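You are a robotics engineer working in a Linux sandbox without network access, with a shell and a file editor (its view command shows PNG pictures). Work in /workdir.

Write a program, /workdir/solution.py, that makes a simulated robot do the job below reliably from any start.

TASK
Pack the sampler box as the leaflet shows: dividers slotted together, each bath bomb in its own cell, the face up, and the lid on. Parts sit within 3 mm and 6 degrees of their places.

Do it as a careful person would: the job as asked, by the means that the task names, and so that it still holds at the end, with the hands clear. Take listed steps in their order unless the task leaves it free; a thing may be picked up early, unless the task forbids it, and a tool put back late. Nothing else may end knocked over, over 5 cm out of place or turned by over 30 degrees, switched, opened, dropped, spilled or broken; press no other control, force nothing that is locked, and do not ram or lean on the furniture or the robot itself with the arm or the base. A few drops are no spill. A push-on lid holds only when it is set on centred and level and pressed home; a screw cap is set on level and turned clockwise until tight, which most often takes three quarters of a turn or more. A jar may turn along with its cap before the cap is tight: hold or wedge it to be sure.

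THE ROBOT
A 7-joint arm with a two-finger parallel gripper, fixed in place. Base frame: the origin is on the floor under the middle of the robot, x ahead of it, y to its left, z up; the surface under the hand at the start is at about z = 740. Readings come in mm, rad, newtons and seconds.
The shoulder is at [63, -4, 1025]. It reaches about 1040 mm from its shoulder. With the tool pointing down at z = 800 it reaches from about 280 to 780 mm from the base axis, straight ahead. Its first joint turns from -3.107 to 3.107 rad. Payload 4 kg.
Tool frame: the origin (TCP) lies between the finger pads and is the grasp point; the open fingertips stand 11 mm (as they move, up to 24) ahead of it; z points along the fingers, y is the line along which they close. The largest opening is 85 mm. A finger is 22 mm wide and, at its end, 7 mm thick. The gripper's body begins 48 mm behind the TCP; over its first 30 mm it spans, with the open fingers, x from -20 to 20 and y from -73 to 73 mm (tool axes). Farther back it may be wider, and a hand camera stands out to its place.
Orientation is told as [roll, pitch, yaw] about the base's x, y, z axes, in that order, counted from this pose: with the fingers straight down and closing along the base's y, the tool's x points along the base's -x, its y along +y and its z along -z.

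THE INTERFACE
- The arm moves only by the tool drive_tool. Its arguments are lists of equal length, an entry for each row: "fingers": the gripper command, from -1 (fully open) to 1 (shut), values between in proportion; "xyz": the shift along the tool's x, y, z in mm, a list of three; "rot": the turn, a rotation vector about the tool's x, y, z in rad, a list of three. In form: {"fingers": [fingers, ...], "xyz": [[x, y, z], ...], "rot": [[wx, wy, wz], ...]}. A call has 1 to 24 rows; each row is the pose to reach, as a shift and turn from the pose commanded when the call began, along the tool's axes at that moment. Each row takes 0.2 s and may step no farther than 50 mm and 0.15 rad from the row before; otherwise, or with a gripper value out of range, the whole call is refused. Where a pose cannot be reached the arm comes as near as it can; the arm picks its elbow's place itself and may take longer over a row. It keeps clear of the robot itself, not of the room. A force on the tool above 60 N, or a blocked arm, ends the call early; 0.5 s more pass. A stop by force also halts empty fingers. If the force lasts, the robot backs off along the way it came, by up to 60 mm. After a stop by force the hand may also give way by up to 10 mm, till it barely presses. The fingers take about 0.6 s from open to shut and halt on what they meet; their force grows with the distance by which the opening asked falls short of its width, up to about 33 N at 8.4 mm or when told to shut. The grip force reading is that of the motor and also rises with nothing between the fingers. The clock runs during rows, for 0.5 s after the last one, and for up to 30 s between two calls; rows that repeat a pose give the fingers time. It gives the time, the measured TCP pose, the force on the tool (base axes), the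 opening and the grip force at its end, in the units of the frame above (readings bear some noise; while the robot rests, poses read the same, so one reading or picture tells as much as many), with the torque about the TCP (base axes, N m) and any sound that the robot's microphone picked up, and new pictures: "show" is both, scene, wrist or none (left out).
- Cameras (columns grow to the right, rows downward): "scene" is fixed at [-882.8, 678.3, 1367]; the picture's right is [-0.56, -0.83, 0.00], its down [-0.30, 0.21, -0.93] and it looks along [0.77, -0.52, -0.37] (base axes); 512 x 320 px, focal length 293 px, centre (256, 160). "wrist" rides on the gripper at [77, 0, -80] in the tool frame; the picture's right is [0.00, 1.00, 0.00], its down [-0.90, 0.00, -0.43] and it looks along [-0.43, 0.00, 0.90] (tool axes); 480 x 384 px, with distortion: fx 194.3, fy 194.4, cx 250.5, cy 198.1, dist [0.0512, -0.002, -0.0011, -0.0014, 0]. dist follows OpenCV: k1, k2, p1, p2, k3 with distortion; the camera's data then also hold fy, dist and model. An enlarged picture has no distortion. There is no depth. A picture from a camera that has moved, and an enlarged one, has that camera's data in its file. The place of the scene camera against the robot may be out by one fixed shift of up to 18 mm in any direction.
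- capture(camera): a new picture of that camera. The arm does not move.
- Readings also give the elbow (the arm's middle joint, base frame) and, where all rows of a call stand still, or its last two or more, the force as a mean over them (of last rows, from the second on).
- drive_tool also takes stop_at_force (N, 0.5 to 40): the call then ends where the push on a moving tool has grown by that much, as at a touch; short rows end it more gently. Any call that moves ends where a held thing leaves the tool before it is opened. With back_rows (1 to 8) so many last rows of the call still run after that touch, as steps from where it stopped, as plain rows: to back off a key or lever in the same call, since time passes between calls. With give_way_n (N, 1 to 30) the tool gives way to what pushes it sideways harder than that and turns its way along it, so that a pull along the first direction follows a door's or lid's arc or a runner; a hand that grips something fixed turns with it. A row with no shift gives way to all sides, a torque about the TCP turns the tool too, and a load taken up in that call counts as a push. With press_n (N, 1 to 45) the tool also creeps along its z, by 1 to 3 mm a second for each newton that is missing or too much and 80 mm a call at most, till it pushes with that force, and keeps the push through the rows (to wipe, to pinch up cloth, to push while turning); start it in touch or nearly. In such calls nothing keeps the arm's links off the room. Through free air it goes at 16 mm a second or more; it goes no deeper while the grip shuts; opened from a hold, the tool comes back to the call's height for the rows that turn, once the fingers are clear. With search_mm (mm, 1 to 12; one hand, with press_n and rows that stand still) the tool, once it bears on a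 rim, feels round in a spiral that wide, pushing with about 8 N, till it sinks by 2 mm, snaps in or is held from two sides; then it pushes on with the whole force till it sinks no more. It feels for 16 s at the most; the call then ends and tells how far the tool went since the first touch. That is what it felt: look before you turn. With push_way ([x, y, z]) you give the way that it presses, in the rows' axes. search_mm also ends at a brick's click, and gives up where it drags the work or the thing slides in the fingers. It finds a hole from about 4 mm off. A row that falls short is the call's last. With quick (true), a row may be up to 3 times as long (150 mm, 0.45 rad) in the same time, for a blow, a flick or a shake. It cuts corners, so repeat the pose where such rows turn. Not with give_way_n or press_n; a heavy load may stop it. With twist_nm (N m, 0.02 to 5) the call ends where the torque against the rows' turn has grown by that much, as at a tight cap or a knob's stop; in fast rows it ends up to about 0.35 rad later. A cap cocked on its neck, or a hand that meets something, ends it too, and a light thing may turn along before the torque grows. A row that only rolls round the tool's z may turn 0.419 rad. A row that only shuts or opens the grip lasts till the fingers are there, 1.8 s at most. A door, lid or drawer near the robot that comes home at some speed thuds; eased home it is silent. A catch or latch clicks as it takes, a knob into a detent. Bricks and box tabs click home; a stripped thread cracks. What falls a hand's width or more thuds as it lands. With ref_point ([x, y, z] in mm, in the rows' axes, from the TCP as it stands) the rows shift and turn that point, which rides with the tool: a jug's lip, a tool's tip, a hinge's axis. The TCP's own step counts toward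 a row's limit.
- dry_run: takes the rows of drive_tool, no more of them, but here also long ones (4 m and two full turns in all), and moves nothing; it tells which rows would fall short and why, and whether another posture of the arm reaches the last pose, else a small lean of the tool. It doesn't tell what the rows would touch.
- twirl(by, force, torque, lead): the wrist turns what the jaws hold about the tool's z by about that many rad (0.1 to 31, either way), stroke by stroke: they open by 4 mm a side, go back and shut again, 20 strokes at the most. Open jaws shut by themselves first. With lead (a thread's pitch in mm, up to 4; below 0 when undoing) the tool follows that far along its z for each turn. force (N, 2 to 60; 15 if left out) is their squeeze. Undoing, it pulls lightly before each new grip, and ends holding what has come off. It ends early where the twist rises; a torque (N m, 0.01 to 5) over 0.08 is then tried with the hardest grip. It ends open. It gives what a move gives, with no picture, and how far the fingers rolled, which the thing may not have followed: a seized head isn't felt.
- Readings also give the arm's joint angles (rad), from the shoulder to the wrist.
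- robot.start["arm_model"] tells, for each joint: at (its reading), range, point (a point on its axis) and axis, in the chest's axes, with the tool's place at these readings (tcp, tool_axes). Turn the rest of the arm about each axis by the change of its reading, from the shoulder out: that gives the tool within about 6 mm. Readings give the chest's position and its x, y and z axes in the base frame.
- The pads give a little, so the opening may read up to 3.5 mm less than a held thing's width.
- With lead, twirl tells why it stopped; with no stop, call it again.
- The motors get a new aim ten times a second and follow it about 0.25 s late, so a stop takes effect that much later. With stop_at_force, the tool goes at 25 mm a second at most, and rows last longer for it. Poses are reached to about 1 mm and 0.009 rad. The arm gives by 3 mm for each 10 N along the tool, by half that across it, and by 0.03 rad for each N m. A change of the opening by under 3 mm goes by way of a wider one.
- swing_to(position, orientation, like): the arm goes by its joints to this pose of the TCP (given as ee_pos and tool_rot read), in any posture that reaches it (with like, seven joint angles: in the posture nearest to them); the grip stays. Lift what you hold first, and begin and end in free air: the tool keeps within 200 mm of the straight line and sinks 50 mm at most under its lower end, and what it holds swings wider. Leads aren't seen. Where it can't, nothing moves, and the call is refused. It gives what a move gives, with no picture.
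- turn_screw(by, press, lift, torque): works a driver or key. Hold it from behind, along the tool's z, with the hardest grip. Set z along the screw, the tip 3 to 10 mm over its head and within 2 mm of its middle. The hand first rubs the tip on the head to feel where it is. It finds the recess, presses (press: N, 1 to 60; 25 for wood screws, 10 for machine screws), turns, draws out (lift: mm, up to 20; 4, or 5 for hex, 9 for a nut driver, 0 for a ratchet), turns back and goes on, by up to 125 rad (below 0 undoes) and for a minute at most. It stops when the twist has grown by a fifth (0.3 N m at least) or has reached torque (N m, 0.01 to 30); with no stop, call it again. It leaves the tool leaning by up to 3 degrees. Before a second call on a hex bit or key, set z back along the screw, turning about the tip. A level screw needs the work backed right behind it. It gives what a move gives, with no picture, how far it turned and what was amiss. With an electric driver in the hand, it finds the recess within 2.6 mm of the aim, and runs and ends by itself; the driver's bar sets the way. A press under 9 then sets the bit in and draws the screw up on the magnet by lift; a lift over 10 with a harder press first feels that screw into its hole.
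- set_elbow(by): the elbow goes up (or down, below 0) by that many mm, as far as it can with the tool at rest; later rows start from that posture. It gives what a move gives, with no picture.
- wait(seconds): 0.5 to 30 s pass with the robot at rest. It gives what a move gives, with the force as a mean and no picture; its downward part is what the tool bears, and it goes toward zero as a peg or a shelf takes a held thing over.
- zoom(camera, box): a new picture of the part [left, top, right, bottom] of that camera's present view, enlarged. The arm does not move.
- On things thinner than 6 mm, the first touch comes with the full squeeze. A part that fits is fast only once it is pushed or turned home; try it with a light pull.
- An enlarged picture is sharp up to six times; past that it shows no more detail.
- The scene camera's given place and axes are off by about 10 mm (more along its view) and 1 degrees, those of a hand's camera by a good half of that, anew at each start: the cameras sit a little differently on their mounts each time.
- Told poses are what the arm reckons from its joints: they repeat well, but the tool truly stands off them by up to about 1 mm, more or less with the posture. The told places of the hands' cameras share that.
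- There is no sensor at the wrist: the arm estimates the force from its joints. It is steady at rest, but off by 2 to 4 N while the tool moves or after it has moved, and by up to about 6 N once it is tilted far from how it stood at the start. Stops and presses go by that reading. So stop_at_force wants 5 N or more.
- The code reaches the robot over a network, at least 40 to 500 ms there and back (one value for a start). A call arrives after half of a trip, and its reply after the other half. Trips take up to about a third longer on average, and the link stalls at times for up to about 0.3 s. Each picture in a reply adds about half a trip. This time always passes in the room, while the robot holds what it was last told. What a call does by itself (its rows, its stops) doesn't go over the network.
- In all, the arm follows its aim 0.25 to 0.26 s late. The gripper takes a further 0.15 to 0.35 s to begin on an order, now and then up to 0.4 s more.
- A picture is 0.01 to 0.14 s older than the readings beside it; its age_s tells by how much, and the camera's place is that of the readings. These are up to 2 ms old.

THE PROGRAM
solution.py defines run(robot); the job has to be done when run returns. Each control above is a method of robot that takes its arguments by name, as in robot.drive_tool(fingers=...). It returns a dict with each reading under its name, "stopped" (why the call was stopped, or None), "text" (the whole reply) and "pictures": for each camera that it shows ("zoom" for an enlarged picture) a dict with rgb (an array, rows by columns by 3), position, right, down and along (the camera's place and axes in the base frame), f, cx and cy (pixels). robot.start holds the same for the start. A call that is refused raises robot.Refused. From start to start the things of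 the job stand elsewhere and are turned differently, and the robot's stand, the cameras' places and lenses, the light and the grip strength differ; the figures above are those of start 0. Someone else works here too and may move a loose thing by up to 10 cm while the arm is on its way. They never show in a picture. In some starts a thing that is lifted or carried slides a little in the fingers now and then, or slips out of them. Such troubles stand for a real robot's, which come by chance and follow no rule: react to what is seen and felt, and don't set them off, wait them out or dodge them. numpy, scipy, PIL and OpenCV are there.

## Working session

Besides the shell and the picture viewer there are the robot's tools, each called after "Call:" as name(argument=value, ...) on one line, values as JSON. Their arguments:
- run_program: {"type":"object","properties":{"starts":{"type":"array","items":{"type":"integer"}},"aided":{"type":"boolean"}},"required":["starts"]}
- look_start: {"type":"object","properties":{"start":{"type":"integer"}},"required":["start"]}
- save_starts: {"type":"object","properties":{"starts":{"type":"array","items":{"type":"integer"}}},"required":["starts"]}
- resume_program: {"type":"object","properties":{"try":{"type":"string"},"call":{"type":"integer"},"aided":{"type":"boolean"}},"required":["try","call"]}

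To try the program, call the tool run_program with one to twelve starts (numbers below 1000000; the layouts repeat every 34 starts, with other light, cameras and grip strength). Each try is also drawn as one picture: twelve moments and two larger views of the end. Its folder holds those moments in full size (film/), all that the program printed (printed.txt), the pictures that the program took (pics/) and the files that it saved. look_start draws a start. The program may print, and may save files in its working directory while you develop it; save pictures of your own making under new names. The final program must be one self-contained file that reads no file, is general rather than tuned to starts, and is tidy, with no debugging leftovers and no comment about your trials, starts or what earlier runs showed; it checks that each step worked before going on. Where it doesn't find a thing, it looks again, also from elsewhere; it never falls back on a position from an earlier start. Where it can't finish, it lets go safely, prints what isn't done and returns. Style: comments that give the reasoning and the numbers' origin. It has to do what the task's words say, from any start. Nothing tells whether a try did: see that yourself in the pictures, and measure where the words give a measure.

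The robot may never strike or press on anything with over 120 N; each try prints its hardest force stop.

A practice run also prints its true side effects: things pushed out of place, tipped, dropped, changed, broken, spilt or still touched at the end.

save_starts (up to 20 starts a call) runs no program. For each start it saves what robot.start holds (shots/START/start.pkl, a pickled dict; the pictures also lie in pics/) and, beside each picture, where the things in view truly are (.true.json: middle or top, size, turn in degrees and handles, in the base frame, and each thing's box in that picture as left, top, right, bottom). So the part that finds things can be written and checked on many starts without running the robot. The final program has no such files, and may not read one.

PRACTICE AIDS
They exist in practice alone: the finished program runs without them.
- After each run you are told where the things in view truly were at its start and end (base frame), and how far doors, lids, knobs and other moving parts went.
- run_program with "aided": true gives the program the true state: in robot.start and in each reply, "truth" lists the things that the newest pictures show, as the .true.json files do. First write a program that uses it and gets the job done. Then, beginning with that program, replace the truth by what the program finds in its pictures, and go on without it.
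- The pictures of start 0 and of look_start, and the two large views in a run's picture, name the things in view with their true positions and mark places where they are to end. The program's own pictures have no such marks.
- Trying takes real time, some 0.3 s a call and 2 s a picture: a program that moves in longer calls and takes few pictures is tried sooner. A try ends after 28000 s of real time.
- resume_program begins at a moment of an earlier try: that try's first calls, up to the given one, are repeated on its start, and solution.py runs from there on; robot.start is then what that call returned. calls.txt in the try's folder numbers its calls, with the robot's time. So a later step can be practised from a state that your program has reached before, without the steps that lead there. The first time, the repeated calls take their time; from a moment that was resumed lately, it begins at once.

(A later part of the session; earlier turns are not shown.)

```bash
cd /workdir; ls; wc -l src/*.py; cat dev/mk.sh; cat dev/x13.py
```

```text
__pycache__
dev
pics
plain_049.py
plain_054.py
plain_v6.py
runs
shots
solution.py
src
src_v1
src_v2
src_v3
src_v4
src_v5
src_v6
start0
   424 src/a_shapes.py
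   305 src/b_vision.py
   277 src/c_arm.py
   337 src/d_job.py
   619 src/e_pack.py
  1962 total
#!/bin/bash
# usage: mk.sh [extra python] [experiment file] -> solution.py with the dev hook
cd /workdir; cat src/[a-e]_*.py dev/hook.py $2 > solution.py; [ -n "$1" ] && echo "$1" >> solution.py; python3 -m py_compile solution.py && wc -l solution.py

# stress test: dividers are let fall just after the lift
_put=Packer.put; _drops=Counter(); _rng=np.random.default_rng(); _WHICH=list(_rng.permutation(sum(STEPS[:2],[]))[:2])
def _drop(s,spot):
    if spot in _WHICH and _drops[spot]<1:
        _drops[spot]+=1; arm=s.arm
        side=_rng.choice([-1,1])*_rng.uniform(1.2,3.5)
        arm.move(arm.pose@frame((0,side,-_rng.uniform(0,6))))
        arm.grip(6.5); arm.grip(0); s.way_back=None
        print('DROPPED',spot.kind.name,round(side,1),'[%d]'%_R.n)
        raise Mishap('it slipped out of the fingers')
    return _put(s,spot)
Packer.put=_drop
def _cards(pose):
    T=[t for t in _R.truth if t['name']=='card divider']; c=apply(pose,14*UP)
    if not T: return ''
    t=min(T,key=lambda t:norm(c-t['centre'])); return 'err %s z %.0f yaw %.1f/%s tilt %.0f/%s'%((c-t['centre']).round(1),t['centre'][2],np.degrees(wrap(yaw_of(pose),np.pi)),t['yaw'],np.degrees(tilt_of(pose)),t['tilt'])
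_ff=fit_fallen
def fit_fallen(*a):
    global VERBOSE
    VERBOSE=False; r=_ff(*a); VERBOSE=True; print('FALLEN [%d] %.2f'%(_R.n,r[1]),_cards(r[0])); return r
_wrap(Packer,'drag_fallen',lambda s,r,*a:r and print('DRAGGED [%d]'%_R.n))
_wrap(Packer,'raise_fallen',lambda s,r,*a:print('RAISED [%d]'%_R.n,s.arm.gap))
_grip=Arm.grip
def _g(s,o):
    _grip(s,o)
    if traceback.extract_stack()[-2].name in ('raise_fallen','level'):
        print('  grip [%d]'%_R.n,o,s.gap,_hand(s.pose),np.round(s.reply['joint angles'],1))
        if SEE and o==0: r=s.reply; s.look(); s.reply=r
Arm.grip=_g; SEE=True
def _finish(s):
    t=_R.n
    while s.next_spot().kind.drops is None and _R.n<230:
        if not s.attempt(s.next_spot().kind.name,s.pack,s.next_spot()): break
    builtins.print('packed',len(s.packed)); builtins.print('\n'.join(l[:110] for l in _LOG if not l.startswith((' ','[','bear'))))
    _LOG.extend(['']*6)
Packer.finish=_finish; TRIES=4
```

```bash
cd /workdir; cat src/e_pack.py
```

```text
class Packer(Scout):
    """Moves the parts.  A spot is a part as it is to lie, posed in the box."""

    def __init__(self, robot):
        super().__init__(robot)
        self.troubles = (Mishap, robot.Refused, ValueError)  # a fit to a useless picture may have no solution
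        self.vacated = []    # parts as they stood when they were taken: places known to bear them
        self.held_gap = 0.0  # the opening when the held part was last measured
        self.tries, self.detours, self.nudges = Counter(), Counter(), Counter()  # by spot
        self.errors = {}     # by spot, as last seen; 1 is what is allowed

    # ------------------------------------------------------------ choosing a grip

    def rate_takes(self, thing, hands):
        """Hand poses for taking a part, fitted into its cell if it lies in one, and their costs."""
        its_kind, cell = thing.kind, self.cell_of(thing.pose)
        if not self.sunk(thing):
            space = self.space(its_kind.opening, thing)
            return hands, space.cost(hands, (-35 * hands[:, :3, 2], its_kind.lift * UP))
        # Fingers that come down beside their aim shove the bath bomb over, or take it off centre.
        shifts, play = into_cell(inv(self.box.pose) @ hands, cell, its_kind.width + 2.8, np.arange(0, 2.1, 0.5), 0)
        shifts = shifts @ self.box.pose[:3, :3].T
        aside = abs(shifts @ hands[:, :3, :3])
        cost = np.where((play > -0.3) & (aside[..., :2] < [7, 3.5]).all(2), aside @ [0.3, 1, 2], np.inf)
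        hands = shifted(hands, shifts[np.arange(len(hands)), cost.argmin(1)])
        space = self.space(its_kind.width - 4, thing)  # the spheres are up to 2 fatter than the fingers
        return hands, cost.min(1) + space.cost(hands, (25 * UP, 50 * UP))

    def rate_puts(self, spot, hands, without=None):
        """Hand poses for putting a part in its spot, fitted into its cell if it has one, and their costs."""
        its_kind, extra = spot.kind, 0
        release = max(its_kind.release, self.arm.gap) if self.held else its_kind.release
        if its_kind.drops is not None:
            cell = np.round(spot.place[:2] / CELL)
            shifts, play = into_cell(inv(self.box.pose) @ hands, cell, release, its_kind.drops, 1.2)
            # The scatter of a landing grows with the fall; a shift is an error from the outset.
            cost = (0.6 * (shifts[..., 2] - its_kind.drops[0]) + 2 * (shifts[..., :2] ** 2).sum(2)
                    + np.where(play > 0.5, 4 / np.maximum(play, 0.5), np.inf))
            hands = shifted(hands, shifts[np.arange(len(hands)), cost.argmin(1)] @ self.box.pose[:3, :3].T)
            extra = cost.min(1)
        return hands, extra + self.space(release, without).cost(hands, (25 * UP, 50 * UP))

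    def as_taken(self, thing):
        """The pose from which the hand brings a part upright.

        It undoes a roll by 62 degrees at a time, the angle between a ball's resting
        places, and only where it has room to lean: not in a cell, nor at the edge of reach.
        """
        if not thing.roll.any() or thing.cramped:
            return thing.pose
        return thing.pose @ rolling(unit(thing.roll) * min(norm(thing.roll), rad(62)))

    def plan(self, thing, spot, picture=None):
        """The best grip on a part: the hand's pose (None if there is none), and whether it serves at the spot."""
        its_kind, best = thing.kind, (np.inf, None, False)
        turning = misfit(its_kind, its_kind.headings - its_kind.headings[:, None])
        may_rest = its_kind in ROUND.values() and not thing.handy and self.resting_places(its_kind)
        for lean in sorted(its_kind.leans, key=norm):
            if 6 * norm(lean) > best[0]:
                break
            hands = grips(its_kind, lean)
            takes, cost = self.rate_takes(thing, self.as_taken(thing) @ hands)
            cost += 6 * np.maximum(norm(lean), np.arccos(-takes[:, 2, 2].clip(-1, 1))) + self.distrust(takes)
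            cost += 12 * abs(lean[1])  # leaning sideways, one fingertip rides on a ball's belt
            if picture and its_kind is FACE:
                cost += self.clutter(picture, takes)
            direct, detour = np.full(len(hands), np.inf), DETOUR
            if not thing.roll.any():
                direct = (self.rate_puts(spot, self.box.pose @ spot.pose @ hands, thing)[1] + turning).min(1)
                detour = DETOUR if may_rest else np.inf
            elif not thing.cramped:  # with this lean, it is stood up about where it lies
                detour = self.space(its_kind.opening, thing).cost(thing.pose @ hands, [35 * UP]).min()
            cost += np.minimum(direct, detour)
            if cost.min() < best[0]:
                best = cost.min(), takes[cost.argmin()], direct[cost.argmin()] < detour
        return best[1:]

    def clutter(self, picture, takes):
        """Cost of edges under the fingertips: the face is held below the height of a pan's rim."""
        feet = grid([-11, -5, 0, 5, 11], [25, 28, 31, 34, 37], [tip_ahead(FACE.width)])
        feet = np.array([[apply(take, feet * [1, side, 1]) for side in (1, -1)] for take in takes])
        light = np.nan_to_num(picture.read('light', feet), nan=1.0)
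        return 15 * np.ptp(light, axis=2).max(1)

    def hands_at(self, pose):
        """The hand's poses with the held part at a pose, turned every way; and what each turn costs."""
        turns = self.held.kind.headings
        hands = np.array([pose @ upright((0, 0, 0), turn) @ inv(self.held.pose) for turn in turns])
        return hands, misfit(self.held.kind, turns)

    def aim(self, spot):
        """The best pose of the hand for letting the held part go at its spot."""
        hands, turning = self.hands_at(self.box.pose @ spot.pose)
        hands, cost = self.rate_puts(spot, hands)
        if np.min(cost + turning) == np.inf:
            raise NoRoom('as it is held, the hand finds no room at its place')
        return hands[np.argmin(cost + turning)]

    def resting_places(self, its_kind):
        """Where such a part can be set down: where one like it stood, and nothing stands now."""
        return [old for old in self.vacated if old.kind.hold == its_kind.hold
                and all(norm(old.place - thing.place) > 30 for thing in self.loose)]

    # ------------------------------------------------------------ taking a part

    def examine(self, thing, spot):
        """Measures a loose part from near by; gives the picture, or None if the part is not there."""
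        its_kind, thing.roll = thing.kind, np.zeros(3)
        thing.score = 0  # till it is seen anew, others of its kind come first
        self.go_and_see(thing.place + 18 * UP, 170 + 0.5 * abs(its_kind.hull).max(), self.plan(thing, spot)[0])
        picture = self.arm.look(thing.bounds(22))
        if thing in self.notice([picture], its_kind, thing.place, 24, 2):
            rough = thing.pose
            thing.pose, share = fit([picture], its_kind, rough, standing(its_kind))
            if its_kind.name in FALLEN and share < 0.7:
                pose, better = fit_fallen(picture, its_kind, rough)
                if better > max(share + 0.2, 0.6):
                    thing.pose = pose
                    return picture
            if share > 0.5:
                self.find_turn(thing, spot, picture)
                if self.sunk(thing):  # however it has rolled, its middle is then within 1 of the same height
                    thing.pose[2, 3] = self.table + FLOOR
                    thing.pose = fit([picture], thing.shape, thing.pose, IN_CELL)[0]
                return picture
        self.loose.remove(thing)
        self.search(its_kind, thing.place)
        return None

    def find_turn(self, thing, spot, picture):
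        """Adds what a bath bomb's outline does not tell: how it is turned."""
        if thing.kind is FACE:
            pose = turn_face(picture, thing.pose)
            if pose is None:
                raise Mishap('its face does not show')
            thing.pose = pose
        elif thing.kind in ROUND.values():
            thing.pose = upright(thing.place, yaw_of(self.box.pose))  # so that grips line up with the cells
            if self.detours[spot] < TURNS:
                self.find_roll(thing)

    def find(self, spot):
        """A loose part for a spot, and a near picture of it."""
        for surveyed in (False, True):
            for _ in range(4):
                things = [thing for thing in self.loose if thing.kind is spot.kind]
                if not things:
                    break
                thing = min(things, key=self.trouble)
                picture = self.examine(thing, spot)
                if picture:
                    return thing, picture
            if not surveyed:
                self.look_all_over()
        raise Mishap('it was not found')

    def pick(self, thing, spot, picture):
        """Takes a part and lifts it; tells whether the grip serves at the spot."""
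        arm, its_kind = self.arm, thing.kind
        in_box, in_cell = self.cell_of(thing.pose) is not None, self.sunk(thing)
        for thing.cramped in (in_box, True):
            take, direct = self.plan(thing, spot, picture)
            if take is not None:
                break
        else:
            thing.score = 0  # another of its kind, if there is one, is tried next
            raise NoRoom('the hand finds no room for it')
        back = UP if in_cell else -take[:3, 2]
        opening = arm.asked = its_kind.width + 2.8 if in_cell else its_kind.opening
        self.travel(shifted(take, 35 * back))
        self.failed.append(take)  # till the part is lifted
        # A last look: it shows that the part is still there, and its height by parallax.
        second = arm.look(thing.bounds(10))
        pose, share = fit([picture, second], thing.shape, thing.pose, standing(its_kind), (4, 2.5, 1.5, 1.5))
        if share < (0.55 if its_kind in ROUND.values() and self.tries[spot] == 1 else 0.3):
            raise Mishap('it does not lie as it was seen')
        if not in_cell:
            # For a surer hold, a ball is taken lower on each new try, and by its middle if it is not bound for a cell.
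            lower = 0.7 * min(self.tries[spot] - 1, 2) * (its_kind in ROUND.values()) if direct else 4
            take = pose @ inv(thing.pose) @ take @ frame(lower * UP)
        thing.pose = pose
        arm.move(shifted(take, 25 * back), take, step=5, touch=TOUCH)
        if apart(arm.pose, take)[0] > 2.5:
            raise Bump('the fingers met something on the way to it')
        arm.grip(its_kind.squeeze)
        for _ in range(3):
            if its_kind not in ROUND.values() or not arm.holding or arm.gap > its_kind.width - 1:
                break
            # Held where it is this narrow, it is squeezed out of the fingers.  The hand
            # rides up on it meanwhile, which accounts for a third of the narrowness.
            lower = min(0.67 * (its_kind.width - arm.gap) / TAPER, 2.5)
            arm.grip(opening)
            arm.step(lower * take[:3, 2])
            arm.grip(its_kind.squeeze)
        if not arm.holding or abs(arm.gap - its_kind.width) > 6:
            arm.grip(opening)
            raise Mishap('the fingers missed it')
        self.loose.remove(thing)
        self.vacated += [] if in_box else [thing]
        self.held, self.held_gap = Thing(its_kind, inv(arm.pose) @ self.as_taken(thing)), arm.gap
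        self.held.pose[1, 3] -= apply(self.held.pose, its_kind.hold[0] * UP)[1]  # the fingers centre it
        self.way_back, take, arm.carrying = None, arm.pose, True
        arm.move(shifted(take, (its_kind.entry if in_box else its_kind.lift) * UP), step=8)
        if its_kind in ROUND.values() and not in_box and arm.gap < its_kind.width - 1.6:
            # It would not stay in the fingers for the whole way.
            arm.move(shifted(take, (self.held_gap - arm.gap) / TAPER * UP), step=4, touch=TOUCH)
            self.let_go(thing.pose, opening)
            raise Mishap('it slid in the fingers')
        self.failed.pop()
        return direct

    def over_fallen(self, thing, opening, aside=0):
        """The hand's pose with the fingertips at the middle of a fallen divider, or a little aside."""
        shape = FALLEN[thing.kind.name]
        middle = upright(apply(thing.pose, DIVIDER / 2 * UP) + aside, yaw_of(thing.pose))
        hands = middle @ np.vstack([grips(shape, lean) for lean in shape.leans])
        cost = self.space(opening, thing).cost(shifted(hands, 3 * UP), [25 * UP]) + 20 * np.arccos(-hands[:, 2, 2])
        if cost.min() == np.inf:
            raise NoRoom('it has fallen over where the hand finds no room')
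        self.arm.asked = opening
        return hands[cost.argmin()]

    def drag_fallen(self, thing):
        """In the rack, a fallen divider lies askew and too near its neighbours for a finger.

        Drags it onto the blocks of the nearest free slot; tells whether there was need to.
        """
        arm, middle = self.arm, apply(thing.pose, DIVIDER / 2 * UP)
        ways = [old.pose[:3, 1] * (old.pose[:3, 1] @ (old.place - middle)) for old in self.vacated
                if old.kind.name in FALLEN and norm(old.place - middle) < 45]
        way = min(ways, key=norm, default=np.zeros(3))
        if norm(way) < 3:
            return False
        start = self.over_fallen(thing, 0, 4 * unit(way))
        self.travel(shifted(start, 25 * UP))
        arm.move(shifted(start, 8 * UP), shifted(start, -8 * UP), step=2, touch=6)
        arm.drag(shifted(arm.pose, way))
        arm.step(4 * UP, 10 * UP, 25 * UP)
        return True

    def raise_fallen(self, thing):
        """Takes a fallen divider by its long edges, and turns it in the fingers till they pinch it flat.

        With the fingers pointing 25 degrees upward it stands on the lower pad, and
        topples onto that pad when they open.  The edge that it stood on stays foremost.
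        """
        arm, shape = self.arm, FALLEN[thing.kind.name]
        take = self.over_fallen(thing, shape.opening)
        self.travel(shifted(take, 25 * UP))
        if arm.move(shifted(take, -6 * UP), step=2, touch=6):
            arm.move(shifted(arm.pose, 1.5 * UP))  # closing, the fingertips reach 1 further
        arm.grip(shape.squeeze)
        if not arm.holding:
            arm.grip(shape.opening)
            raise Mishap('it has fallen over, and the fingers missed its edges')
        self.loose.remove(thing)
        self.held, self.way_back, arm.carrying = Thing(thing.kind, inv(arm.pose) @ thing.pose), None, True
        side, azimuth = -np.sign(self.held.pose[1, 2]), arm.azimuth(self.box.place)
        arm.move(shifted(arm.pose, thing.kind.lift * UP), step=8)
        # The hand swings about the wrist, well above and before the leaflet.
        wrist = apply(upright((*arm.shoulder[:2], self.table), azimuth), np.array([410, 0, 430]))
        swing = hand_poses(grid(*wrist[:, None], [azimuth - side * np.pi / 2], [0], side * rad(np.arange(0, 116, 23))))
< truncated lines 265-333 >
...it."""
        arm, its_kind = self.arm, spot.kind
        # A teal divider is measured over the box's middle, where its end is clear of the teal guides.
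        aside = self.box.pose[:3, :3] @ (spot.place * [0, -1, 0]) * (its_kind is TEAL)
        self.travel(shifted(self.aim(spot), aside + (its_kind.entry + 16) * UP))
        picture = arm.look()
        self.measure_held(picture)
        if its_kind is not LID and not self.measure_box(picture):
            self.look_in_box()
            raise Mishap('the box had been moved')
        goal = self.aim(spot)
        path = [shifted(goal, height * UP) for height in (its_kind.entry, 7.5)]
        if its_kind in ROUND.values():
            # The fingers' spines pass the rim with 1.5 more to spare.
            inward = self.box.pose[:3, :3] @ (spot.place * [-1.5, -1.5, 0] / CELL)
            path = [shifted(pose, inward) for pose in path] + path[1:]
        if apart(arm.pose, goal)[1] > 0.2:  # as it now sits in the fingers, another heading is better
            self.travel(path[0])
        arm.move(path[0], step=10)
        self.way_back = path[0]
        # What rests on something is pushed 3 further, which the arm's give turns into 10 N at most.
        arm.move(*path[1:], shifted(goal, (-3 if its_kind.drops is None else 0) * UP), step=3, touch=TOUCH)
        if arm.pose[2, 3] - goal[2, 3] > 4:
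            raise Mishap('it does not go in')
        if its_kind is LID and not arm.move(shifted(goal, -14 * UP), step=1.5, touch=1.5 * TOUCH):
            raise Mishap('the box was not felt under it')
        # Open wide enough to drop a ball, the fingers may jam in its cell and would lift the box.
        openings = (arm.gap + 4, arm.gap + 0.8) if its_kind in ROUND.values() else (its_kind.release,)
        return self.let_go(self.box.pose @ spot.pose, *openings)

    def press(self, spot):
        """Presses a divider home with shut fingers; tells how high it stands above its place."""
        arm = self.arm
        goal = arm.pose
        top = apply(self.box.pose @ spot.pose, DIVIDER * UP)
        goal[:3, 3] = top - tip_ahead(0) * goal[:3, 2] + 11 * abs(goal[2, 0]) * UP
        arm.grip(0)
        arm.move(shifted(goal, 6 * UP), shifted(goal, -4 * UP), step=2, touch=TOUCH)
        height = arm.pose[2, 3] - goal[2, 3]
        arm.move(shifted(arm.pose, 20 * UP), step=10)
        return height

    def plan_nudge(self, thing, way):
        """The opening, and the hand's pose on top of a bath bomb, for dragging it that way in its cell."""
        its_kind, cell, options = thing.kind, self.cell_of(thing.pose), []
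        height, radius = its_kind.dome
        for opening in its_kind.spreads:
            hold = height, np.sqrt(radius ** 2 - opening ** 2 / 4)
            hands = thing.pose @ np.vstack([grips(its_kind, lean, hold) for lean in its_kind.leans if norm(lean) < 0.5])
            # The rear fingertip pushes best about 32 degrees down from the top.
            angle = np.arcsin(opening / 2 / radius) + hands[:, :3, 2] @ unit(way)
            # Across the line between the fingertips a ball only rocks, so that line has to point the way.
            cost = (8 * abs(angle - rad(32)) + 2 * abs(hands[:, :3, 0] @ way)
                    + 8 * np.arccos(-hands[:, 2, 2].clip(-1, 1)))
            for ends in (shifted(hands, way), hands):
                shifts, play = into_cell(inv(self.box.pose) @ ends, cell, opening, np.zeros(1), 3)
                cost += np.where(play[:, 0] > 0, 2 * norm(shifts[:, 0], axis=1), np.inf)
            starts = shifted(hands, shifts[:, 0] @ self.box.pose[:3, :3].T)
            cost += self.space(opening, thing).cost(starts, [25 * UP])
            options.append((cost.min(), opening, hands[cost.argmin()], starts[cost.argmin()]))
        cost, opening, hand, start = min(options, key=lambda option: option[0])
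        if cost == np.inf:
            raise NoRoom('the hand finds no room to nudge it')
        return opening, hand, start

    def nudge(self, thing, spot, slack):
        """Sets both fingertips on top of a bath bomb in its cell, and drags it toward its place.

        slack: how much further than it the hand is to shift and turn.  Gives the hand's shift and turn.
        """
        arm, place = self.arm, self.box.pose @ spot.pose
        way = (place[:3, 3] - thing.place) * [1, 1, 0]
        way = unit(way) * min(norm(way) + min(slack[0], 1.5 * norm(way)), 6)  # a cell has no room for more
        turn = wrap(yaw_of(place) - yaw_of(thing.pose), np.pi) * (spot.kind is FACE)
        turn = np.clip(turn + np.clip(turn, -slack[1], slack[1]), -0.45, 0.45)
        arm.asked, hand, start = self.plan_nudge(thing, way)
        self.travel(shifted(start, 25 * UP))
        arm.move(shifted(start, 5 * UP), shifted(start, -6 * UP), step=2, touch=6)
        arm.step(-spot.kind.bite * UP)
        goal = upright(thing.place + way, yaw_of(thing.pose) + turn) @ inv(thing.pose) @ hand
        goal[2, 3] = arm.pose[2, 3]
        arm.drag(goal)
        arm.step(4 * UP, 10 * UP, 25 * UP)
        return way, turn

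    def box_astray(self):
        """The way back for a box that was moved from its first place, or stands at the edge of reach; or None."""
        out = (self.home - self.arm.shoulder) * [1, 1, 0]
        way = (self.home - self.box.place) * [1, 1, 0] - 20 * unit(out) * (norm(out) > 660)
        return way if norm(way) > 10 else None

    def slide_box(self, way):
        """Pinches the top 8 mm of a wall like a divider, above the contents, and slides the box."""
        arm = self.arm
        wall = upright((0, WALL + 1.5, RIM - 8 - TEAL.hold[0]))
        hands = np.vstack([self.box.pose @ upright((0, 0, 0), turn) @ wall @ grips(TEAL, np.zeros(2))
                           for turn in every(90)])
        cost = self.space(TEAL.release).cost(hands, [25 * UP]) + self.space(TEAL.release).cost(
            shifted(hands, way + 25 * UP), [])
        if cost.min() == np.inf:
            raise Mishap('the hand finds no room at the box')
        arm.asked, take = TEAL.release, hands[cost.argmin()]
        self.travel(shifted(take, 25 * UP))
        if arm.move(take, step=3, touch=TOUCH):
            raise Mishap('the fingers met something on the way to the wall')
        arm.grip(0)
        self.way_back = None
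        if arm.holding:
            arm.move(shifted(take, way), step=4, touch=2 * TOUCH)
            self.box.pose = shifted(self.box.pose, (arm.pose - take)[:3, 3] * [1, 1, 0])
        arm.grip(TEAL.release)
        arm.move(shifted(arm.pose, 25 * UP), step=8)
        self.look_in_box()

    # ------------------------------------------------------------ checking and trying again

    def locate(self, spot):
        """From where the hand is: the pose of the part at a spot (None if it is not there), and the picture."""
        its_kind, place = spot.kind, self.box.pose @ spot.pose
        doubt = (LOOSE if its_kind is LID else IN_CELL if its_kind.drops is not None
                 else (0.5, 5, 1.5, FIXED, FIXED, 0.05))
        picture = self.arm.look(Thing(its_kind, place).bounds(12))
        pose, share = fit([picture], its_kind, place, doubt, (8, 6, 4, 2.5, 1.5))
        return pose if share > 0.4 else None, picture

    def error(self, spot, pose):
        """How far a part is off its spot, as a share of the 3 mm and 6 degrees that are allowed."""
        off = inv(self.box.pose @ spot.pose) @ pose
        if spot.kind is LID:
            # Level and this low, it can only be around the box, which it may have shoved a little.
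            return 0 if abs(off[2, 3]) < 3 and tilt_of(off) < rad(2.5) and norm(off[:2, 3]) < 10 else np.inf
        return max(norm(off[:2, 3]) / 3, abs(wrap(yaw_of(off), np.pi)) / rad(6))

    def check(self, thing, spot):
        """Books a part as packed once it is seen to lie well; a bath bomb is nudged till it does."""
        slack, way, turn = (0.5, rad(3)), None, 0
        for nudges in range(NUDGES + 1):
            if spot.kind is LID:
                self.go_and_see(self.box.place + 50 * UP, 230)
            else:
                self.look_in_box()
            pose, picture = self.locate(spot)
            if pose is None:
                raise Mishap('it is not in its place')
            before, thing.pose = thing.pose, pose
            self.find_turn(thing, spot, picture)
            if thing.roll.any():
                raise Mishap('it has rolled over')
            if nudges:
                # It rocks or slips before it follows.  By as much as it fell behind, the hand goes further.
                slack = np.clip([(before[:3, 3] + way - thing.place) @ unit(way),
                                 wrap(yaw_of(before) + turn - yaw_of(thing.pose)) * np.sign(turn)], 0, [3, rad(7)])
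            # The pictures are good to 0.15 of what is allowed.  The more nudges fail, the less is asked.
            self.errors[spot] = self.error(spot, thing.pose)
            if self.errors[spot] < (0.85 if spot.kind.drops is None else 0.6 + 0.03 * self.nudges[spot]):
                self.loose.remove(thing)
                self.packed.append(spot)
                return
            if spot.kind.drops is None or nudges == NUDGES:
                raise Mishap('it lies off its place')
            self.nudges[spot] += 1
            way, turn = self.nudge(thing, spot, slack)

    def look_over_contents(self):
        """Before the lid hides them: tells whether the bath bombs still lie well, and books the others as loose."""
        self.look_in_box()
        count = len(self.packed)
        for spot in [spot for spot in self.packed if spot.kind.drops is not None]:
            pose, picture = self.locate(spot)
            thing = Thing(spot.kind, self.box.pose @ spot.pose if pose is None else pose)
            if pose is not None:
                self.find_turn(thing, spot, picture)
            if pose is None or thing.roll.any() or self.error(spot, thing.pose) > max(0.8, self.errors[spot] + 0.15):
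                self.packed.remove(spot)
                self.loose.append(thing)
                self.tries[spot] = 0
        return len(self.packed) == count

    def pack(self, spot):
        """One try at one part."""
        self.tries[spot] += 1
        if spot.kind is LID and self.tries[spot] <= 3 and not self.held and not self.look_over_contents():
            return
        shoves = 2
        while not self.held:
            thing, picture = self.find(spot)
            if self.sunk(thing):
                middle = Thing(spot.kind, upright((*self.cell_of(thing.pose) * CELL, FLOOR)))
                at_home = norm(middle.place - spot.place) < 1 and not thing.roll.any()
                if at_home and (self.tries[spot] % 3 or spot.kind is FACE):  # every third try takes a ball out instead
                    return self.check(thing, spot)
                if shoves and apart(thing.pose, self.box.pose @ middle.pose)[0] > 5:  # no room for a finger beside it
                    shoves -= 1
                    with suppress(NoRoom):
                        self.nudge(thing, middle, (3, 0))
                        continue
            if tilt_of(thing.pose) > rad(10):
                if shoves and self.drag_fallen(thing):
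                    shoves -= 1
                else:
                    self.raise_fallen(thing)
            elif not self.pick(thing, spot, picture):
                self.detours[spot] += 1
                self.set_aside()
        thing = self.put(spot)
        if spot.kind in (TEAL, GOLD) and self.press(spot) > 2.5:
            raise Mishap('it stands too high')
        self.check(thing, spot)

    def recover(self, trouble, tries):
        """Gets the hand clear after a mishap, and finds out anew what may have been wrong."""
        arm, lost = self.arm, None
        if self.held and not arm.holding:
            lost, self.held, arm.carrying = Thing(self.held.kind, arm.pose @ self.held.pose), None, False
        if self.way_back is not None:
            arm.move(self.way_back, step=10)
        if lost:
            if not self.search(lost.kind, lost.place):
                self.look_all_over()
        elif isinstance(trouble, NoRoom) and self.box_astray() is not None:
            if self.held:
                self.set_aside()
            self.look_in_box()
            if self.box_astray() is not None:
                self.slide_box(self.box_astray())
        elif self.held and self.held.kind in (TEAL, GOLD):
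            self.level()
        elif self.held and (self.held.kind is LID or tries % 2 == 0):
            self.set_aside()
            self.look_in_box()
        elif not self.held and self.tries and (isinstance(trouble, Bump) or tries % 3 == 0):
            self.look_all_over()

    def attempt(self, name, action, *arguments):
        """Does something till it works; tells whether it did."""
        for tries in range(1, TRIES + 1):
            try:
                action(*arguments)
                return True
            except self.troubles as trouble:
                print(f'{name}: {trouble}')
                try:
                    self.recover(trouble, tries)
                except self.troubles as further:
                    print(f'{name}: {further}')
        return False

    def next_spot(self):
        """Of the first step that is not done, the part that is the least trouble to get."""
        def trouble(spot):
            return min((self.trouble(thing) for thing in self.loose if thing.kind is spot.kind), default=1e4)

        for step in STEPS:
            spots = [spot for spot in step if spot not in self.packed]
            if spots:
                return min(spots, key=trouble)
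        return None

    def lay_down(self):
        """Lowers the held part till something bears it, and lets it go."""
        arm = self.arm
        arm.move(shifted(arm.pose, (self.table - arm.pose[2, 3]) * UP), step=5, touch=TOUCH)
        self.let_go(arm.pose @ self.held.pose, self.held.kind.release)

    def finish(self):
        while self.next_spot():
            spot = self.next_spot()
            if not self.attempt(spot.kind.name, self.pack, spot):
                break
        for put_down in (self.set_aside, self.lay_down):
            try:
                if self.held:
                    put_down()
            except self.troubles as trouble:
                print(f'letting go: {trouble}')
        missing = [spot.kind.name for step in STEPS for spot in step if spot not in self.packed]
        missing += [f'{spot.kind.name} (lies off its place)' for spot in self.packed if self.errors[spot] > 1]
        missing += [f'{spot.kind.name} (may lie on its side)' for spot in self.packed if self.detours[spot] >= TURNS]
        print('Not done: ' + ', '.join(missing) if missing else 'The box is packed.')


def run(robot):
    packer = Packer(robot)
    if packer.attempt('getting the bearings', packer.get_bearings):
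        packer.finish()
    else:
        print('Not done: nothing is packed.')
```

```bash
cd /workdir; sed -n 262,336p src/e_pack.py
```

```text
        # The hand swings about the wrist, well above and before the leaflet.
        wrist = apply(upright((*arm.shoulder[:2], self.table), azimuth), np.array([410, 0, 430]))
        swing = hand_poses(grid(*wrist[:, None], [azimuth - side * np.pi / 2], [0], side * rad(np.arange(0, 116, 23))))
        swing = shifted(swing, arm.hand * swing[:, :3, 2])
        self.travel(swing[0])
        arm.move(*swing[1:])
        arm.grip(DIVIDER + 5)
        arm.grip(0)
        arm.move(*swing[-2::-1])
        if not arm.holding:
            raise Mishap('it fell out of the fingers as it was turned')
        self.held.pose, arm.carrying = inv(grips(thing.kind, np.zeros(2))[0]), True
        self.level()

    def measure_held(self, picture):
        """Finds how the part sits in the fingers: it may have slid along the pads."""
        held, hand = self.held, self.arm.pose
        if held.kind in ROUND.values():
            # The camera looks at it aslant and mixes up x and z.  The opening does not.
            held.pose[2, 3] += (self.held_gap - self.arm.gap) / TAPER
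            self.held_gap = self.arm.gap
        pose, share = fit([picture], held.kind, hand @ held.pose, held.kind.play, axes=hand[:3, :3])
        if share < 0.3:
            raise Mishap('it is not seen in the fingers')
        held.pose = inv(hand) @ pose

    # ------------------------------------------------------------ putting it down

    def let_go(self, pose, *openings):
        """Opens the fingers and lifts them off; gives the part, which is taken to come to rest at the pose."""
        thing, self.held = Thing(self.held.kind, pose), None
        self.loose.append(thing)
        for opening in openings:
            self.arm.grip(opening)
        self.arm.move(shifted(self.arm.pose, 35 * UP), step=8)
        return thing

    def set_aside(self):
        """Sets the held part down where the hand can come at it upright."""
        its_kind, options = self.held.kind, []
        space = self.space(its_kind.opening)
        for old in self.resting_places(its_kind):
            hands, turning = self.hands_at(old.pose)
            again = space.cost(old.pose @ grips(its_kind, np.zeros(2)), [35 * UP]).min()
            # Where a ball had rolled to, it may have leant on something.
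            cost = space.cost(hands, [35 * UP]) + turning + min(again, 100) + 5 * old.roll.any()
            options.append((cost.min(), hands[cost.argmin()]))
        cost, goal = min(options, key=lambda option: option[0], default=(np.inf, None))
        if cost == np.inf:
            raise Mishap('no place was found to set it down')
        self.travel(shifted(goal, (its_kind.lift + 10) * UP))
        self.arm.move(shifted(goal, (1.5 if its_kind in ROUND.values() else -1) * UP), step=4, touch=TOUCH)
        if self.arm.pose[2, 3] - goal[2, 3] > 6:
            raise Bump('something is in the way where it was to be set down')
        self.let_go(goal @ self.held.pose, its_kind.opening).handy = True

    def level(self):
        """For a divider that sits askew in the fingers: stands it across a corner of the rim, and takes it anew."""
        corners = [self.hands_at(self.box.pose @ upright((0, 0, 0), turn) @ upright((40, 40, RIM), -np.pi / 4))[0]
                   for turn in every(90)]
        hands = np.vstack(corners)
        goal = hands[self.space(self.arm.gap).cost(hands, [25 * UP]).argmin()]
        self.travel(shifted(goal, 25 * UP))
        self.arm.move(shifted(goal, -3 * UP), step=2, touch=TOUCH)
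        self.arm.grip(7)
        self.arm.grip(0)
        self.arm.carrying = True
        self.held.pose = inv(shifted(goal, (self.arm.pose[2, 3] - goal[2, 3]) * UP)) @ goal @ self.held.pose
        self.arm.move(self.way_back, step=8)

    def put(self, spot):
        """Brings the held part to its spot and lets it go; gives it."""
        arm, its_kind = self.arm, spot.kind
        # A teal divider is measured over the box's middle, where its end is clear of the teal guides.
        aside = self.box.pose[:3, :3] @ (spot.place * [0, -1, 0]) * (its_kind is TEAL)
```

```bash
cd /workdir; cat src/d_job.py
```

```text
# ---------------------------------------------------------------- the job

TRIES = 12   # for each part
TOUCH = 8    # N; the force reading is off by up to 4 N while the hand moves
DETOUR = 18  # the cost of setting a bath bomb down on the way and taking it anew
NUDGES = 4   # in one try
TURNS = 9    # detours to stand one bath bomb up; from upside down it takes three

# How far a pose may be out along and about its own axes, before a fit.
ON_TABLE = (10, 10, 0.3, FIXED, FIXED, 0.1)  # its height is known
LOOSE = (10, 10, 10, 0.05, 0.05, 0.1)
IN_CELL = (5, 5, 0.3, FIXED, FIXED, FIXED)

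# Survey poses: distance from the shoulder, azimuth and pitch (degrees).  Together they show
# all of the table that the arm reaches, and the leaflet from three sides.
SURVEY = ((430, 5, 18), (600, 25, 30), (430, 45, 18), (600, 65, 30), (430, 85, 18))


def standing(its_kind):
    """The doubt for a part that stands upright; a bath bomb's outline tells nothing of its turn."""
    return 10, 10, its_kind.rest[1], FIXED, FIXED, 0.1 if len(its_kind.yaws) > 1 else FIXED


def find_height(pictures, its_kind, pose):
    """In the box a bath bomb may lie on the floor, on the face or on the dividers; its size tells which."""
    picture = max(pictures, key=lambda picture: picture.data['f'] / norm(picture.eye - pose[:3, 3]))
    ray = picture.eye - apply(pose, 18 * UP)
    if picture.data['f'] < norm(ray):  # with pixels of over 1 mm, colours bleed and it seems too large
        return pose
    return max((fit([picture], its_kind, shifted(pose, ray * height / ray[2]), standing(its_kind))
                for height in (0, 17, DIVIDER + 2)), key=lambda result: result[1])[0]


class Scout:
    """Knows where everything is, gets about among it, and looks for what is not known."""

    def __init__(self, robot):
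        self.eyes = Eyes()
        self.arm = Arm(robot, self.eyes)
        self.table = TABLE
        self.box = self.leaflet = self.air_press = None
        self.home = None      # where the box was first seen
        self.loose = []       # parts that are still to be packed
        self.packed = []      # parts in their places, posed in the box
        self.held = None      # posed in the tool's frame
        self.way_back = None  # where the hand was before it went in close
        self.failed = []      # poses of the hand that came to nothing
        self.tops = {}        # by colour, the marbling on top of a round bath bomb
        self.surveys = 0

    def space(self, gap, without=None, load=None):
        things = [self.leaflet, self.air_press, self.box, *self.loose]
        things += [Thing(spot.kind, self.box.pose @ spot.pose) for spot in self.packed]
        return Space(self.arm, self.table, [t for t in things if t and t is not without], gap, load)

    def distrust(self, poses):
        """A cost for poses like one that has failed, so that the next try is made otherwise."""
        return sum(4 * np.exp(-(distance / 40) ** 2 - (angle / 0.5) ** 2)
                   for distance, angle in (apart(poses, old) for old in self.failed))

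    def travel(self, goal):
        arm, self.way_back = self.arm, None
        self.failed.append(goal)  # till the hand is there
        space = self.space(max(arm.gap, arm.asked), load=self.held)
        if arm.wound_up:
            high = self.high_pose(480, arm.azimuth(arm.pose[:3, 3]), rad(15))
            with suppress(Short):
                arm.move(*space.route(arm.pose, high), step=28)
            if arm.pose[2, 3] > high[2, 3] - 50:
                with suppress(arm.robot.Refused):  # with a load it may be; the arm then goes on as it is
                    arm.swing(high)
        arm.move(*space.route(arm.pose, goal), step=28 if self.held else 44)
        arm.raise_elbow()
        self.way_back = self.failed.pop()

    def high_pose(self, distance, azimuth, pitch):
        """A pose of the hand 390 above the table, well over the leaflet."""
        x, y, _ = apply(upright(self.arm.shoulder, azimuth), np.array([distance, 0, 0]))
        return hand_poses([x, y, TABLE + 390, azimuth, pitch, 0])[0]

    def views(self, point, distances):
        """Free hand poses that show a point clear of the fingers: poses, costs, lines of sight."""
        choices = grid(every(15), rad([-12, 0, 10, 20, 30, 42, 55]), rad([-20, 0, 20]), rad([-8, -18]), distances)
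        poses = hand_poses(np.c_[np.zeros((len(choices), 3)), choices[:, :3]])
        rays = poses[:, :3, 0] * np.sin(choices[:, 3:4]) + poses[:, :3, 2] * np.cos(choices[:, 3:4])
        eyes = point - rays * choices[:, 4:]
        poses = shifted(poses, eyes - poses[:, :3, :3] @ CAMERA)
        space = self.space(max(self.arm.gap, self.arm.asked), load=self.held)
        gaps = space.gaps(poses)
        good = (gaps[:, 0] > 12) & (gaps[:, 1:].min(1) > 15) & (-rays[:, 2] > 0.5)
        good &= ~self.eyes.hidden(eyes[:, None], point + ring(22, 0, 6)).any(1)
        if not good.any():
            raise Mishap('no place was found to look from')
        cost = 3 * np.arccos(-rays[:, 2]) + 2 * abs(choices[:, 2]) - choices[:, 3] + np.log(choices[:, 4])
        return poses[good], (cost + self.distrust(poses))[good], rays[good]

    def go_and_see(self, point, distance, like=None):
        """Brings the camera over a point, with the hand turned much as it is or is to be."""
        poses, cost, _ = self.views(point, [distance, 1.3 * distance])
        turn = apart(poses, self.arm.pose if like is None else like)[1]
        self.travel(poses[np.argmin(cost + 0.5 * turn)])

    def survey(self):
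        """Pictures of the whole table, each time from elsewhere."""
        turn = (0, -10, 10)[self.surveys % 3]
        self.surveys += 1
        if not self.held:
            self.arm.asked = 85.0  # the table's near side shows between the fingers
        poses = [self.high_pose(distance, rad(azimuth + turn), rad(pitch)) for distance, azimuth, pitch in SURVEY]
        if self.box:
            self.travel(poses[0])
        else:
            with suppress(Short):
                self.arm.move(shifted(self.arm.pose, (poses[0] - self.arm.pose)[2, 3] * UP))
            self.arm.swing(poses[0])
        pictures = []
        for pose in poses:
            self.arm.move(pose)
            pictures.append(self.arm.look())
        return pictures

    def workspace(self):
        """Middle and half width of the square that holds all that the arm can reach of the table."""
        return np.r_[self.arm.shoulder[:2] + [430, 380], self.table], 560

    def find_furniture(self, pictures):
        """The lid, the leaflet and the press.  Gives the pictures with the lid erased: it looks like the leaflet's."""
        pictures = [Picture(self.eyes, picture.data, picture.hand, picture.gap) for picture in pictures]
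        middle, radius = self.workspace()
        self.loose, self.eyes.sheet = [], None
        for lid in self.notice(pictures, LID, middle, radius, 1):
            for picture in pictures:
                picture.erase(apply(lid.pose, LID.hull * [1.1, 1.1, 1]))
        # Picture by picture, since some show it from behind.
        matches = [scan([picture], LEAFLET, middle + [150, 150, 0], radius)[0] for picture in pictures]
        score, pose = max(matches, key=lambda match: match[0])
        if score > 0.55:
            showing = [picture for picture, match in zip(pictures, matches) if match[0] > 0.8 * score]
            self.leaflet = Thing(LEAFLET, fit(showing, LEAFLET, pose, ON_TABLE, (14, 10, 6, 4))[0])
        if self.leaflet:
            self.eyes.sheet = self.leaflet.pose @ SHEET
        score, pose = scan(pictures, PRESS, middle + [150, 150, 0], radius)[0]
        if score > 0.7:  # other dark corners make up to 0.6
            self.air_press = Thing(PRESS, pose)
        return pictures

    def find_parts(self, pictures):
        middle, radius = self.workspace()
        for its_kind in (FACE, *ROUND.values()):
            self.notice(pictures, its_kind, middle, radius, 7)
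        # The dividers' rack shares a pan with the lid.  Far from it, hoses look much like
        # them, and so does the print along the foot of the leaflet.
        for lid in [thing for thing in self.loose if thing.kind is LID]:
            for its_kind in (TEAL, GOLD):
                found = self.notice(pictures, its_kind, lid.place, 300, 6)
                found = [thing for thing in found if not self.leaflet
                         or (abs(inv(self.leaflet.pose) @ thing.pose)[:2, 3] > [230, 135]).any()][:2]
                self.loose = [thing for thing in self.loose if thing.kind is not its_kind or thing in found]

    def notice(self, pictures, its_kind, middle, radius, count):
        """Scans for a kind of part and brings the list of loose parts up to date."""
        shapes, found = [its_kind], []
        if its_kind.name in FALLEN and len(pictures) == 1:  # in the survey's slanting views, all seem to lie flat
            shapes.append(FALLEN[its_kind.name])
        for score, pose in [match for shape in shapes for match in scan(
                pictures, shape, np.r_[middle[:2], self.table + shape.rest[0]], radius, count) if match[0] > shape.least]:
            if self.at_press(pose):
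                continue
            if its_kind.drops is not None and self.cell_of(pose) is not None:
                pose = find_height(pictures, its_kind, pose)
            if any(apart(pose, self.box.pose @ spot.pose)[0] < 20 for spot in self.packed if spot.kind is its_kind):
                continue
            same = [t for t in self.loose if t.kind is its_kind and norm((t.pose - pose)[:2, 3]) < 20]
            thing = same[0] if same else Thing(its_kind, pose)
            thing.pose, thing.score = pose, score
            self.loose += [] if same else [thing]
            found.append(thing)
        return found

    def calibrate(self):
        """Finds the camera's true seat on the hand, and the table's height, from the empty box.

        Views from all sides tell a shift of the camera from a shift of the box, leaning
        views give the heights, near and far ones tell a turn of the camera from a shift.
        """
        poses, _, rays = self.views(self.box.place + FLOOR * UP, [215, 340])
        poses = poses[(rays[:, 2] < -np.cos(rad(27))) & (poses[:, 2, 2] < -np.cos(rad(36)))]
        chosen = [poses[np.argmax(poses[:, 2, 3])]]
        while len(chosen) < 7:
            nearest = np.min([np.dot([1, 200], apart(poses, pose)) for pose in chosen], 0)
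            chosen.append(poses[nearest.argmax()])
        chosen.sort(key=lambda pose: wrap(yaw_of(pose) - self.arm.azimuth(self.box.place)))
        sights = []
        for pose in chosen:
            self.travel(pose)
            picture = self.arm.look(self.box.bounds(20))
            score, pose = scan([picture], BOX, self.box.place, 45)[0]
            pose, share = fit([picture], EMPTY_BOX, pose, LOOSE, (9, 6, 4, 2.5, 1.5, 1.5))
            if share > 0.5:
                points, planes, contrast, _ = find_edges(picture, EMPTY_BOX, pose, 1.5)
                sights.append((picture.told, points, planes @ picture.camera[:3, :3], contrast))
                box = pose
        if len(sights) < 6:
            raise Mishap('the box is not where it was seen')

        def misses(x):
            pose, mount = upright(x[:3], x[3]), frame(x[4:7], x[7:])
            return np.concatenate([(apply(inv(told @ mount) @ pose, points) * planes).sum(1) * contrast
                                   for told, points, planes, contrast in sights])

        x = least_squares(misses, np.r_[box[:3, 3], yaw_of(box), np.zeros(6)], loss='soft_l1', f_scale=0.3,
                          x_scale=[1, 1, 1, 0.01, 1, 1, 1, 0.01, 0.01, 0.01]).x
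        if np.percentile(abs(misses(x)), 80) > 1.0:
            raise Mishap('the box moved while it was measured')
        self.box.pose, self.table, self.eyes.mount = upright(x[:3], x[3]), x[2], frame(x[4:7], x[7:])

    def get_bearings(self):
        pictures = self.survey()
        # Most of what is bright in these pictures is the table.
        self.eyes.neutral = np.median(np.vstack([p.chroma[(p.light > 0.85) & ~p.fingers()] for p in pictures]), 0)
        # Picture by picture: till the camera's seat is known, they may disagree by more than a dot's width.
        score, pose = max((scan([picture], BOX, *self.workspace())[0] for picture in self.find_furniture(pictures)),
                          key=lambda match: match[0])
        if score < 0.5:
            raise Mishap('the box was not found')
        self.box = Thing(BOX, pose)
        self.home = self.box.place if self.home is None else self.home
        self.calibrate()
        if norm(self.home - self.box.place) < 25:  # no more than the survey's own error
            self.home = self.box.place
        self.find_parts(self.find_furniture(pictures))

    def measure_box(self, picture):
        """Follows the box by its rim; tells whether it is still about where it was.

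        Shoved by over 4, it still fits on two walls of four; then the fit is begun from all around.
        """
        def fit_from(shift):
            return fit([picture], BOX, self.box.pose @ frame(shift), ON_TABLE, (4, 2.5, 1.5, 1.5))

        pose, share = fit_from((0, 0, 0))
        if share < 0.85:
            pose, share = max(map(fit_from, grid([0, -6, 6], [0, -6, 6], [0])), key=lambda result: result[1])
        if share < 0.68:
            return False
        self.box.pose = upright((*pose[:2, 3], self.table), yaw_of(pose))
        return True

    def look_in_box(self, like=None):
        """A near picture of the box, which is searched for if it has been moved."""
        for distance in (215, 330, 420):
            self.go_and_see(self.box.place + 20 * UP, distance, like)
            picture = self.arm.look(self.box.bounds(10) if distance < 300 else None)
            if self.measure_box(picture) and distance < 300:
                return picture
            score, pose = scan([picture], BOX, self.box.place, 140)[0]
            if score > 0.35:
                # The box looks the same after half a turn: keep to the side that was begun.
                yaw = yaw_of(self.box.pose)
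                pose = upright(pose[:3, 3], yaw + wrap(yaw_of(pose) - yaw, np.pi))
                self.box.pose = fit([picture], BOX, pose, ON_TABLE, (9, 6, 4, 2.5))[0]
                self.go_and_see(self.box.place + 20 * UP, 215, like)
                picture = self.arm.look(self.box.bounds(10))
                if self.measure_box(picture):
                    return picture
        raise Mishap('the box was not found again')

    def search(self, its_kind, place):
        """Looks around a place; someone may have moved a part by 100, or it may have rolled.

        Tells whether a part was found that was not known.
        """
        count = len(self.loose)
        self.go_and_see(np.r_[place[:2], self.table + 20], 300)
        self.notice([self.arm.look()], its_kind, place, 170, 4)
        return len(self.loose) > count

    def look_all_over(self):
        pictures = self.find_furniture(self.survey())
        self.find_parts(pictures + [self.look_in_box()])

    def cell_of(self, pose):
        """The cell of the box that a pose lies in, or None."""
        place = (inv(self.box.pose) @ pose)[:2, 3]
        return np.round(place / CELL).astype(int) if abs(place).max() < WALL else None

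    def at_press(self, pose):
        """Whether a pose lies on the press, its plugs included, or behind it."""
        x, y = (inv(self.air_press.pose) @ pose)[:2, 3] if self.air_press else (-np.inf, 0)
        return x > -10 and y < 40

    def sunk(self, thing):
        """Whether it is a bath bomb on the box's floor.  On top of another, it would be 15 or more higher."""
        return (thing.kind.drops is not None and self.cell_of(thing.pose) is not None
                and thing.place[2] < self.table + FLOOR + 9)

    def trouble(self, thing):
        """For choosing among like parts: a sure match first, and then the one at the handiest distance."""
        if self.cell_of(thing.pose) is not None:
            return -1
        hidden = self.eyes.hidden(thing.place + 400 * UP, thing.place + ring(40, 0, 6)).any()
        unsure = max(1.4 * thing.kind.least - thing.score, 0)
        return abs(norm((thing.place - self.arm.shoulder)[:2]) - 500) + 400 * hidden + 1e4 * unsure

    def find_roll(self, thing):
        """Finds how a round bath bomb has rolled, from the ends at which its top may be.

        Those of one colour are marbled alike.  The first that is seen upright shows what a top looks like.
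        """
        colour, middle = thing.kind.colour, thing.place + 17 * UP
        pictures = [self.arm.look(thing.bounds(0))]
        depth, axis = find_belt(pictures[0], middle)
        if colour in self.tops:
            match, top = find_top(pictures[0], colour, middle, self.tops[colour])
            ends = [top] if match > 0.88 else [end for end in (axis, -axis) if end[2] < np.cos(rad(48))]
        else:
            ends = [UP] if depth < 0.6 else [UP, axis, -axis]  # the marbling may mimic a crease
        # Tipped by less than 15 degrees, it drops back onto its flat.
        rolls = [np.zeros(3) if end[2] > np.cos(rad(15))
                 else unit(np.cross(UP, end)) @ thing.pose[:3, :3] * np.arccos(end[2]) for end in ends]
        thing.roll = rolls[0]
        if thing.roll.any():  # its outline is smaller, so it is nearer than it seemed
            thing.pose = fit(pictures, thing.shape, thing.pose, standing(thing.kind))[0]
        if (len(rolls) > 1 or thing.roll.any()) and not self.sunk(thing):
            # Seen along the belt, the outline shows its height, and at which end the flat is.
            poses, cost, rays = self.views(middle, [150, 190])
            self.travel(poses[np.argmin(cost + 15 * abs(rays @ ends[-1]) - 5 * norm(rays[:, :2], axis=1))])
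            pictures.append(self.arm.look(thing.bounds(6)))
            options = []
            for thing.roll in rolls:
                pose, share = fit(pictures, thing.shape, thing.pose, standing(thing.kind))
                options.append((share - 0.05 * thing.roll.any(), pose, thing.roll))
            _, thing.pose, thing.roll = max(options, key=lambda option: option[0])
        if colour not in self.tops and not thing.roll.any():
            self.tops[colour] = marbling(pictures[0], colour, middle, np.eye(3)[None])
```

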